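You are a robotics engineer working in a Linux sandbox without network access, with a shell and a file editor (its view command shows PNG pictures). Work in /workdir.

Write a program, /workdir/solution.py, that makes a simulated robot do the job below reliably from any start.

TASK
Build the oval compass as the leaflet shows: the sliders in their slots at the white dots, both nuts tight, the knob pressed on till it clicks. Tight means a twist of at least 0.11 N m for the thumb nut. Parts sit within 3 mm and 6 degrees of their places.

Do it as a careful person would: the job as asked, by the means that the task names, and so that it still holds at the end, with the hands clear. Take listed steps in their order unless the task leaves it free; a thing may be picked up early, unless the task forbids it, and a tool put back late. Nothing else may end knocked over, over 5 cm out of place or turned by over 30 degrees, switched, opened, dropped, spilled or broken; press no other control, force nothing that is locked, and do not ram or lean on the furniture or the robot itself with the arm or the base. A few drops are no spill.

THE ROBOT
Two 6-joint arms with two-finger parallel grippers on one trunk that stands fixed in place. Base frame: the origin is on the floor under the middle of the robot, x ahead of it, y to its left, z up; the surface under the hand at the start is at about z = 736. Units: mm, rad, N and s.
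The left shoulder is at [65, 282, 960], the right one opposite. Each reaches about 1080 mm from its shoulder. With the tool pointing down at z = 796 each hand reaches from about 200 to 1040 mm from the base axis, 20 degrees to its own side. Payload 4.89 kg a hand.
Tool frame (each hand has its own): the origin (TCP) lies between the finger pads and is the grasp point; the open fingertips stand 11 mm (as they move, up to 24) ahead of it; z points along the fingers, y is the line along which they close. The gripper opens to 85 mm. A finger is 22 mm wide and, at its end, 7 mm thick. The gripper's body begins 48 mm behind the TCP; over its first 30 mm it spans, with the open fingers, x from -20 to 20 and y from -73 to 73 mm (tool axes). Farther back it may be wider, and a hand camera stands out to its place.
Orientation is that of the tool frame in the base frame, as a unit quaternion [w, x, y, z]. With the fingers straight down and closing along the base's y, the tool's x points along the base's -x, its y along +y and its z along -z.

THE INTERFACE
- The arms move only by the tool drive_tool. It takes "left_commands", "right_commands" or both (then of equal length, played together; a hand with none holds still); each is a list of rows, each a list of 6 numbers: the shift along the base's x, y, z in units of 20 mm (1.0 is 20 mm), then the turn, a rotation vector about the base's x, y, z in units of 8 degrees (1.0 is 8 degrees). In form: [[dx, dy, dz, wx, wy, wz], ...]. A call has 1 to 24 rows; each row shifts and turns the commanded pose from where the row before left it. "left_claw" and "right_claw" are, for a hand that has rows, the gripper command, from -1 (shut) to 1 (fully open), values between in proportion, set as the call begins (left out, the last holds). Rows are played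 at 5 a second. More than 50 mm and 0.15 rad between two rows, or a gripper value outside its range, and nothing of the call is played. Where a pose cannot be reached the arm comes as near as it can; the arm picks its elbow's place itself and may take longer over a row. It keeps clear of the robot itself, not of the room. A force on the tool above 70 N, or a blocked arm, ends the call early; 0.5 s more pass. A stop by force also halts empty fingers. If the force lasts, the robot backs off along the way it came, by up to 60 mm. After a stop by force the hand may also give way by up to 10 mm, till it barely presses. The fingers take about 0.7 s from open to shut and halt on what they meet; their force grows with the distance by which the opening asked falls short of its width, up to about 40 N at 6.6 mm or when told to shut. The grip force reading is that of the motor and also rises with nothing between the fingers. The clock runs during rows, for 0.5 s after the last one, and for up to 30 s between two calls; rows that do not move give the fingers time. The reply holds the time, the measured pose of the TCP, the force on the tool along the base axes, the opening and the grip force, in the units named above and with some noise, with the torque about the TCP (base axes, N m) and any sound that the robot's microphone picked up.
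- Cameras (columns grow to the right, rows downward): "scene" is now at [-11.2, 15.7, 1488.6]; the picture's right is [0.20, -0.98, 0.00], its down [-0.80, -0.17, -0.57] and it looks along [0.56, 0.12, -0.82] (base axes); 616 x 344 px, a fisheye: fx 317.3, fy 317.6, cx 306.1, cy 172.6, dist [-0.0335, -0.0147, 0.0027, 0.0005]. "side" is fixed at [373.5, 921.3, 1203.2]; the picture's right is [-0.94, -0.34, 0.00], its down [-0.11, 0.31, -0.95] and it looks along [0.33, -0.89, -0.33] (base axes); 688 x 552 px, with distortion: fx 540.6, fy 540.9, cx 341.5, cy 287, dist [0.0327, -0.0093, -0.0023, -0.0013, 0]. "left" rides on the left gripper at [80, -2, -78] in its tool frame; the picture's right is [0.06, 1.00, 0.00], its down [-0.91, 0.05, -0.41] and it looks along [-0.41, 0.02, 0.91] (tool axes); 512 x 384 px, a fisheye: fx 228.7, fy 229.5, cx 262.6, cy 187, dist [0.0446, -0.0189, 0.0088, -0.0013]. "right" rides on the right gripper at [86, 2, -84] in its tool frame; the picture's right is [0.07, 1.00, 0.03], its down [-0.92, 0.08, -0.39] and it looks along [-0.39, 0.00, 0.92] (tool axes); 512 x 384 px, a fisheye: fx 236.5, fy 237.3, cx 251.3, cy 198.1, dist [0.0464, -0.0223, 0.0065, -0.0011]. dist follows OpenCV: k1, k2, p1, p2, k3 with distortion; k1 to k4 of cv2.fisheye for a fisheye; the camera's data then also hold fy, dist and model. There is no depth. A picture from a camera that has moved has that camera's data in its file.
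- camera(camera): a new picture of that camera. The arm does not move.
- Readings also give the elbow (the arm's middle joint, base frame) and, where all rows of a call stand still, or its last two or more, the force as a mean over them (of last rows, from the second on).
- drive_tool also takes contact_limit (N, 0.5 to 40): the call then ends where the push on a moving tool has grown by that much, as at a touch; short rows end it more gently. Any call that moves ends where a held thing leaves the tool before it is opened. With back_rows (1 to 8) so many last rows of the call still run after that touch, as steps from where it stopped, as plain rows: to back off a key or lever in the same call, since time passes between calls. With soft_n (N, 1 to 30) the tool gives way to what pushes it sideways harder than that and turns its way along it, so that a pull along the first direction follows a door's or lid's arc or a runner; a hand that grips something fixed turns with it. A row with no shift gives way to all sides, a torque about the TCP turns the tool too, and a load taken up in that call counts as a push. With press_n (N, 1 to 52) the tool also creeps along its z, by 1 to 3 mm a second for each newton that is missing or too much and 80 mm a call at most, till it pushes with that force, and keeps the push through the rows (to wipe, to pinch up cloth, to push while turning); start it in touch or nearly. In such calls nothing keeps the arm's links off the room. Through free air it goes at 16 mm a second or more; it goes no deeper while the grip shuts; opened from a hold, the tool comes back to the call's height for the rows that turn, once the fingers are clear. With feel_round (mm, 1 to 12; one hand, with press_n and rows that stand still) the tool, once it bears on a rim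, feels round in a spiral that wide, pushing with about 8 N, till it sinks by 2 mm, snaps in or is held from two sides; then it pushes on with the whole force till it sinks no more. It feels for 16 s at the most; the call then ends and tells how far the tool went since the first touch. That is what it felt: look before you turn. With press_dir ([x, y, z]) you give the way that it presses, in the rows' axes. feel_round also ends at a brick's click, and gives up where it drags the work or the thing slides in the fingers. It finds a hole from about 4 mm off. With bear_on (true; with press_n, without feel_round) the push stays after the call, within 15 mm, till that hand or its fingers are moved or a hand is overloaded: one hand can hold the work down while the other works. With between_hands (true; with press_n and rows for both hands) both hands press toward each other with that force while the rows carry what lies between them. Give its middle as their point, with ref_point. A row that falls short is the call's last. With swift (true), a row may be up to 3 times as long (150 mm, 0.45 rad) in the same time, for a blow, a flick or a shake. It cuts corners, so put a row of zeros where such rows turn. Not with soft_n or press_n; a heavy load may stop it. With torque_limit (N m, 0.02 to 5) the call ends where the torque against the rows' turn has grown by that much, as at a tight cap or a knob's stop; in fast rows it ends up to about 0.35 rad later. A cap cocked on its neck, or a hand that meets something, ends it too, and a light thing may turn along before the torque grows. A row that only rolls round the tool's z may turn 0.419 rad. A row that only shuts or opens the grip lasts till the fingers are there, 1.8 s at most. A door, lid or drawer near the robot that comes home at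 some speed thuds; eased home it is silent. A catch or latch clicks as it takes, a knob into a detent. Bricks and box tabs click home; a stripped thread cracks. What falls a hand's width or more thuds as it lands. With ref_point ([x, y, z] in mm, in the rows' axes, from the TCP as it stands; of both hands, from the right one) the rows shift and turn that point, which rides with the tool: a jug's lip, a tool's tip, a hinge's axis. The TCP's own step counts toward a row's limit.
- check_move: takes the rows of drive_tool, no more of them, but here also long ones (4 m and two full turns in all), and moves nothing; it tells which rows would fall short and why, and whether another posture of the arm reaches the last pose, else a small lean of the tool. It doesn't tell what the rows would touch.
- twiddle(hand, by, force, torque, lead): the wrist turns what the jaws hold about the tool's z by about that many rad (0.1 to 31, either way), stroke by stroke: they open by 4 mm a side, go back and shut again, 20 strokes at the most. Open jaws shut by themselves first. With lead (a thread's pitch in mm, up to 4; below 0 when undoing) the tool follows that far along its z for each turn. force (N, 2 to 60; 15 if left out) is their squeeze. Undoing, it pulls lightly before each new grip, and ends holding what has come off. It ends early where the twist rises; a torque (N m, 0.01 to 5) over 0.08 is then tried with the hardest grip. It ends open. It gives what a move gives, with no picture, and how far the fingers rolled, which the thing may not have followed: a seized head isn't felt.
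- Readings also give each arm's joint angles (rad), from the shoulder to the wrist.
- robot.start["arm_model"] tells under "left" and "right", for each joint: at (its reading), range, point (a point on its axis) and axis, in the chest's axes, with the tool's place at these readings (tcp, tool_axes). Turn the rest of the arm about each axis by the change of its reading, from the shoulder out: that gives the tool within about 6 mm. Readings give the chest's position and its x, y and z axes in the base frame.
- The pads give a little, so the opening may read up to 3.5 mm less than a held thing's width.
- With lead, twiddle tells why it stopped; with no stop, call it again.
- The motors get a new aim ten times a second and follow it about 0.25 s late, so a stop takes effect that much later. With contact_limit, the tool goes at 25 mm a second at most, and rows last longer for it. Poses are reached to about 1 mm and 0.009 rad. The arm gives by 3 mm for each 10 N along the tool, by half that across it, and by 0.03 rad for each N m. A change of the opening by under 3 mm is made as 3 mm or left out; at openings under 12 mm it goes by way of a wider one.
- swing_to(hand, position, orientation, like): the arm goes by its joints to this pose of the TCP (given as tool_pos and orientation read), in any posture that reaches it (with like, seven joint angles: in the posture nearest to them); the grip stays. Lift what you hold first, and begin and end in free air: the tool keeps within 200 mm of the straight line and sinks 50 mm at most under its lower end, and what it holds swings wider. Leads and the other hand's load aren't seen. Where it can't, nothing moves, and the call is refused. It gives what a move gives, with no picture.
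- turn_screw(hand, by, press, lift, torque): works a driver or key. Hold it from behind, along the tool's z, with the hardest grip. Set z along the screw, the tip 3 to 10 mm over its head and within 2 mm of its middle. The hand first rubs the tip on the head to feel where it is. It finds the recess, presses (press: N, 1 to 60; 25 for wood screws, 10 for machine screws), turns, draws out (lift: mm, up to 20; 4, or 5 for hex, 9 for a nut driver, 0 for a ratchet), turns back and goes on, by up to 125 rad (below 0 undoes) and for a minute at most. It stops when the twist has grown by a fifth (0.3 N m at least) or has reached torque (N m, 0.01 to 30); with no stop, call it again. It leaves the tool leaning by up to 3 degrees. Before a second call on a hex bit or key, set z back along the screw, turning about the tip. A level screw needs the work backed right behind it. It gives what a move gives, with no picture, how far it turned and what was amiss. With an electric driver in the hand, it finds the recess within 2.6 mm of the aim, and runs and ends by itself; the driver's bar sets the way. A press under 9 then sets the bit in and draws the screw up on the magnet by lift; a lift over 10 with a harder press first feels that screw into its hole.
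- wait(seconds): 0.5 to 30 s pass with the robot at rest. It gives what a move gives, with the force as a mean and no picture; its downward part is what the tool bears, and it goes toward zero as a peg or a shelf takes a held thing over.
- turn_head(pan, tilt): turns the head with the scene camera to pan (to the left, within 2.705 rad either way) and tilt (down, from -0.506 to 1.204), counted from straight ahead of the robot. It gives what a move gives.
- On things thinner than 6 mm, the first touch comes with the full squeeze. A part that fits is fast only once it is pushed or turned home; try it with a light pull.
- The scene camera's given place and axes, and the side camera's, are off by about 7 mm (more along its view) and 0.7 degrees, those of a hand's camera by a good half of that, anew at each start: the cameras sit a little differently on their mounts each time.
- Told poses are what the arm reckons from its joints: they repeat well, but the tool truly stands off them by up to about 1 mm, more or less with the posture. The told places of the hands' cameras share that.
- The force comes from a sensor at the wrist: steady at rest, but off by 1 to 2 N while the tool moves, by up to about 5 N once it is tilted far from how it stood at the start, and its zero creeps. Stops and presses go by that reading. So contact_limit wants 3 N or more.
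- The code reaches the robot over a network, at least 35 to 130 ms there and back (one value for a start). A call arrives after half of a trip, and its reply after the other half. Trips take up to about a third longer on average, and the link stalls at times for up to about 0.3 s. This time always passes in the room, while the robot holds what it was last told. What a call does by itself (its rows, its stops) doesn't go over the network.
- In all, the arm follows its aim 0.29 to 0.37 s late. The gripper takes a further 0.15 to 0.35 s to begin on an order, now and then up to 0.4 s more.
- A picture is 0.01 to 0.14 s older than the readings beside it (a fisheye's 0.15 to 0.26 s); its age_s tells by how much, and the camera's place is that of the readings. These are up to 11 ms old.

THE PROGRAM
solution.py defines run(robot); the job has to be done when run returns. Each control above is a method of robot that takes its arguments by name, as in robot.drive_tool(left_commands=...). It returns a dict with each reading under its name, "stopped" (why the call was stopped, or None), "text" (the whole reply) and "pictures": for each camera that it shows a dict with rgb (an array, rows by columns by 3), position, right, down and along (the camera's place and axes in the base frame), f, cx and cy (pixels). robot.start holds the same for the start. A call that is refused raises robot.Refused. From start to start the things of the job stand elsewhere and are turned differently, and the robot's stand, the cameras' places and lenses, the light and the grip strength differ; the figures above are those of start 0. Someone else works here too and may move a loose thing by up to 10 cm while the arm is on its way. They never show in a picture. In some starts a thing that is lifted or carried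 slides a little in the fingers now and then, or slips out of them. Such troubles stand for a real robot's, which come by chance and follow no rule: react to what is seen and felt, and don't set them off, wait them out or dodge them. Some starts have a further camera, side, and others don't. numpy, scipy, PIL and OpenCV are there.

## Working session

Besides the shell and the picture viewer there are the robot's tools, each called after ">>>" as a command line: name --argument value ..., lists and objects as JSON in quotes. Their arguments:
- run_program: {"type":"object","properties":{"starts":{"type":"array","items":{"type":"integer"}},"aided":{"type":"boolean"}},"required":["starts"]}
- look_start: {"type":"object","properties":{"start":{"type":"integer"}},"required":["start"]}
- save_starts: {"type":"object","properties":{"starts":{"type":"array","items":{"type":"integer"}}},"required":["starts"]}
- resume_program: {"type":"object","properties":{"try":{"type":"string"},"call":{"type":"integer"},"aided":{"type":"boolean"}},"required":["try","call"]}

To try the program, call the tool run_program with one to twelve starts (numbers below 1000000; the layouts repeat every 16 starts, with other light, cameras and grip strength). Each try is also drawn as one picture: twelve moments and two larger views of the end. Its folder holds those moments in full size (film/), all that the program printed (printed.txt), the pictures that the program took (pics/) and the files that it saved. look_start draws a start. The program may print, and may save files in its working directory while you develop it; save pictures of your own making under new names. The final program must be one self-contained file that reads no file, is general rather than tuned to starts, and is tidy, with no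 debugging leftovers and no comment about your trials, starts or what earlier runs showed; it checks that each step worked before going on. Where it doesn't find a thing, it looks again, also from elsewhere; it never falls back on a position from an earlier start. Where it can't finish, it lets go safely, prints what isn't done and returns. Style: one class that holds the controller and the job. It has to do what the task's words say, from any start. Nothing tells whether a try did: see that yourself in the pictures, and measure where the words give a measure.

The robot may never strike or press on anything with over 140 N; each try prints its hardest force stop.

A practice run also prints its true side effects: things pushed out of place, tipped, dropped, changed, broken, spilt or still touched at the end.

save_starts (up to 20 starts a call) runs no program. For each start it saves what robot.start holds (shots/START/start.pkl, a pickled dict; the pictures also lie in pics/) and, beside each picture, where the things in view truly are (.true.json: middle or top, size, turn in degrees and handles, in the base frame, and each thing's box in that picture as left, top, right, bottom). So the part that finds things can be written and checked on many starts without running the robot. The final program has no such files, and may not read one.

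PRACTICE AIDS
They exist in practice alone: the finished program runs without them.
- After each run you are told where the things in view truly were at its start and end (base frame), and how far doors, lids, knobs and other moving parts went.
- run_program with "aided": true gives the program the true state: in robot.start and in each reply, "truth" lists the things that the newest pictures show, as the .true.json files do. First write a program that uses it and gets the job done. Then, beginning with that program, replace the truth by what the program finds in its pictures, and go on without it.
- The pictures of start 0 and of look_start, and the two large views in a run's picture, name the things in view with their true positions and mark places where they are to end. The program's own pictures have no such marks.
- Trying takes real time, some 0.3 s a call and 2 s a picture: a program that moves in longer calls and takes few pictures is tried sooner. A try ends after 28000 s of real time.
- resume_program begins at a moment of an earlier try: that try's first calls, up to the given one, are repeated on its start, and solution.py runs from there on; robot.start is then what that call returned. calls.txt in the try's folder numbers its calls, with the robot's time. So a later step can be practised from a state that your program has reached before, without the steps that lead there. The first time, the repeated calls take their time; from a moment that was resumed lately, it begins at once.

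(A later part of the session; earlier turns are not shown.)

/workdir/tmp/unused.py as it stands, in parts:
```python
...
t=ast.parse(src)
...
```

View /workdir/tmp/m435.png

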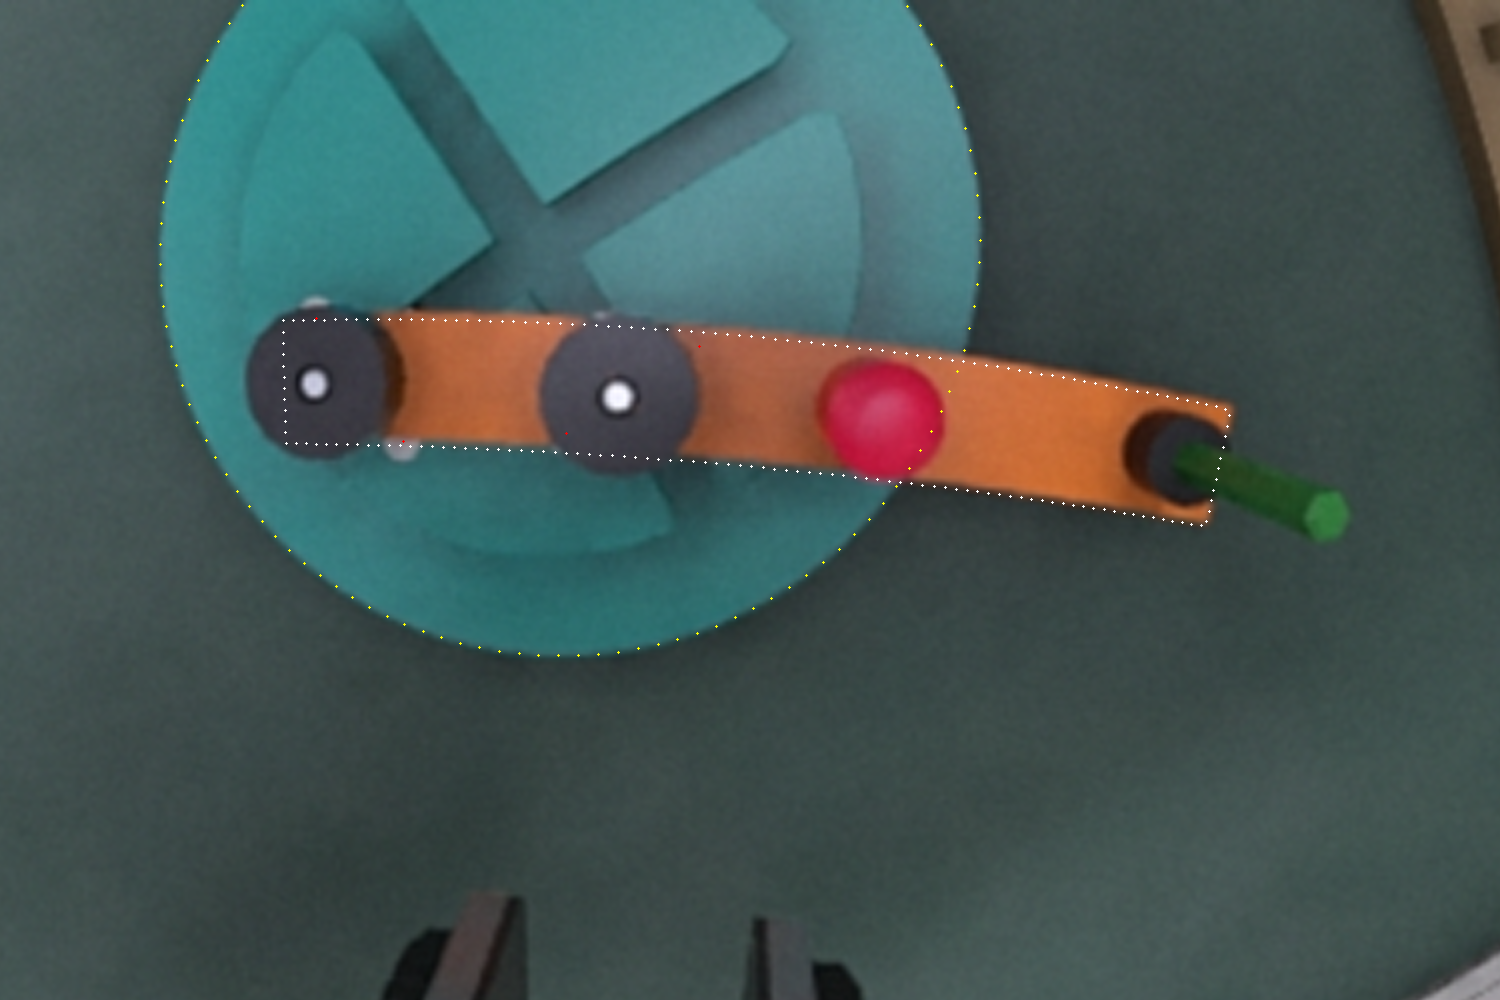

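```bash
cd /workdir && cmp solution.py runs/076_start446/solution.py && cmp solution.py runs/073_start434/solution.py && echo identical; python -c "import ast;t=ast.parse(open('solution.py').read());print([n.name for n in t.body if isinstance(n,ast.ClassDef)])"; grep -n "^import\|^from" solution.py; grep -niE "trial|earlier|debug|truth|pickle|imwrite|imread|open\(|sleep|todo" solution.py; grep -n "print(" solution.py; python tmp/unused.py; grep -H "left the fingers" runs/073_*/printed.txt runs/076_*/printed.txt; grep -lE "did not close|met something" runs/073_*/printed.txt runs/076_*/printed.txt
```

```text
identical
['CompassBuilder']
6:import itertools
7:from contextlib import suppress
8:from operator import itemgetter
9:from types import SimpleNamespace
11:import cv2
12:import numpy as np
13:from numpy.linalg import inv
14:from scipy import ndimage
15:from scipy.optimize import least_squares
16:from scipy.spatial import cKDTree
17:from scipy.spatial.transform import Rotation
1900:                print(f"{name}: {trouble}")
1914:        print("Not done: " + ", ".join(undone) if undone else "The compass is built.")
unused method __init__
unused globals {'run'}
attempt undefined {'trouble'}
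runs/073_start425/printed.txt:pencil: the pencil left the fingers
runs/073_start425/printed.txt:pencil: the pencil left the fingers
runs/073_start430/printed.txt:arm: the arm left the fingers
runs/073_start434/printed.txt:knob: the knob left the fingers
runs/076_start436/printed.txt:pencil: the pencil left the fingers
runs/076_start438/printed.txt:disc: the knob left the fingers
runs/076_start445/printed.txt:second slider: the slider left the fingers
runs/073_start427/printed.txt
runs/073_start428/printed.txt
runs/073_start432/printed.txt
runs/076_start435/printed.txt
runs/076_start436/printed.txt
runs/076_start442/printed.txt
runs/076_start445/printed.txt
```

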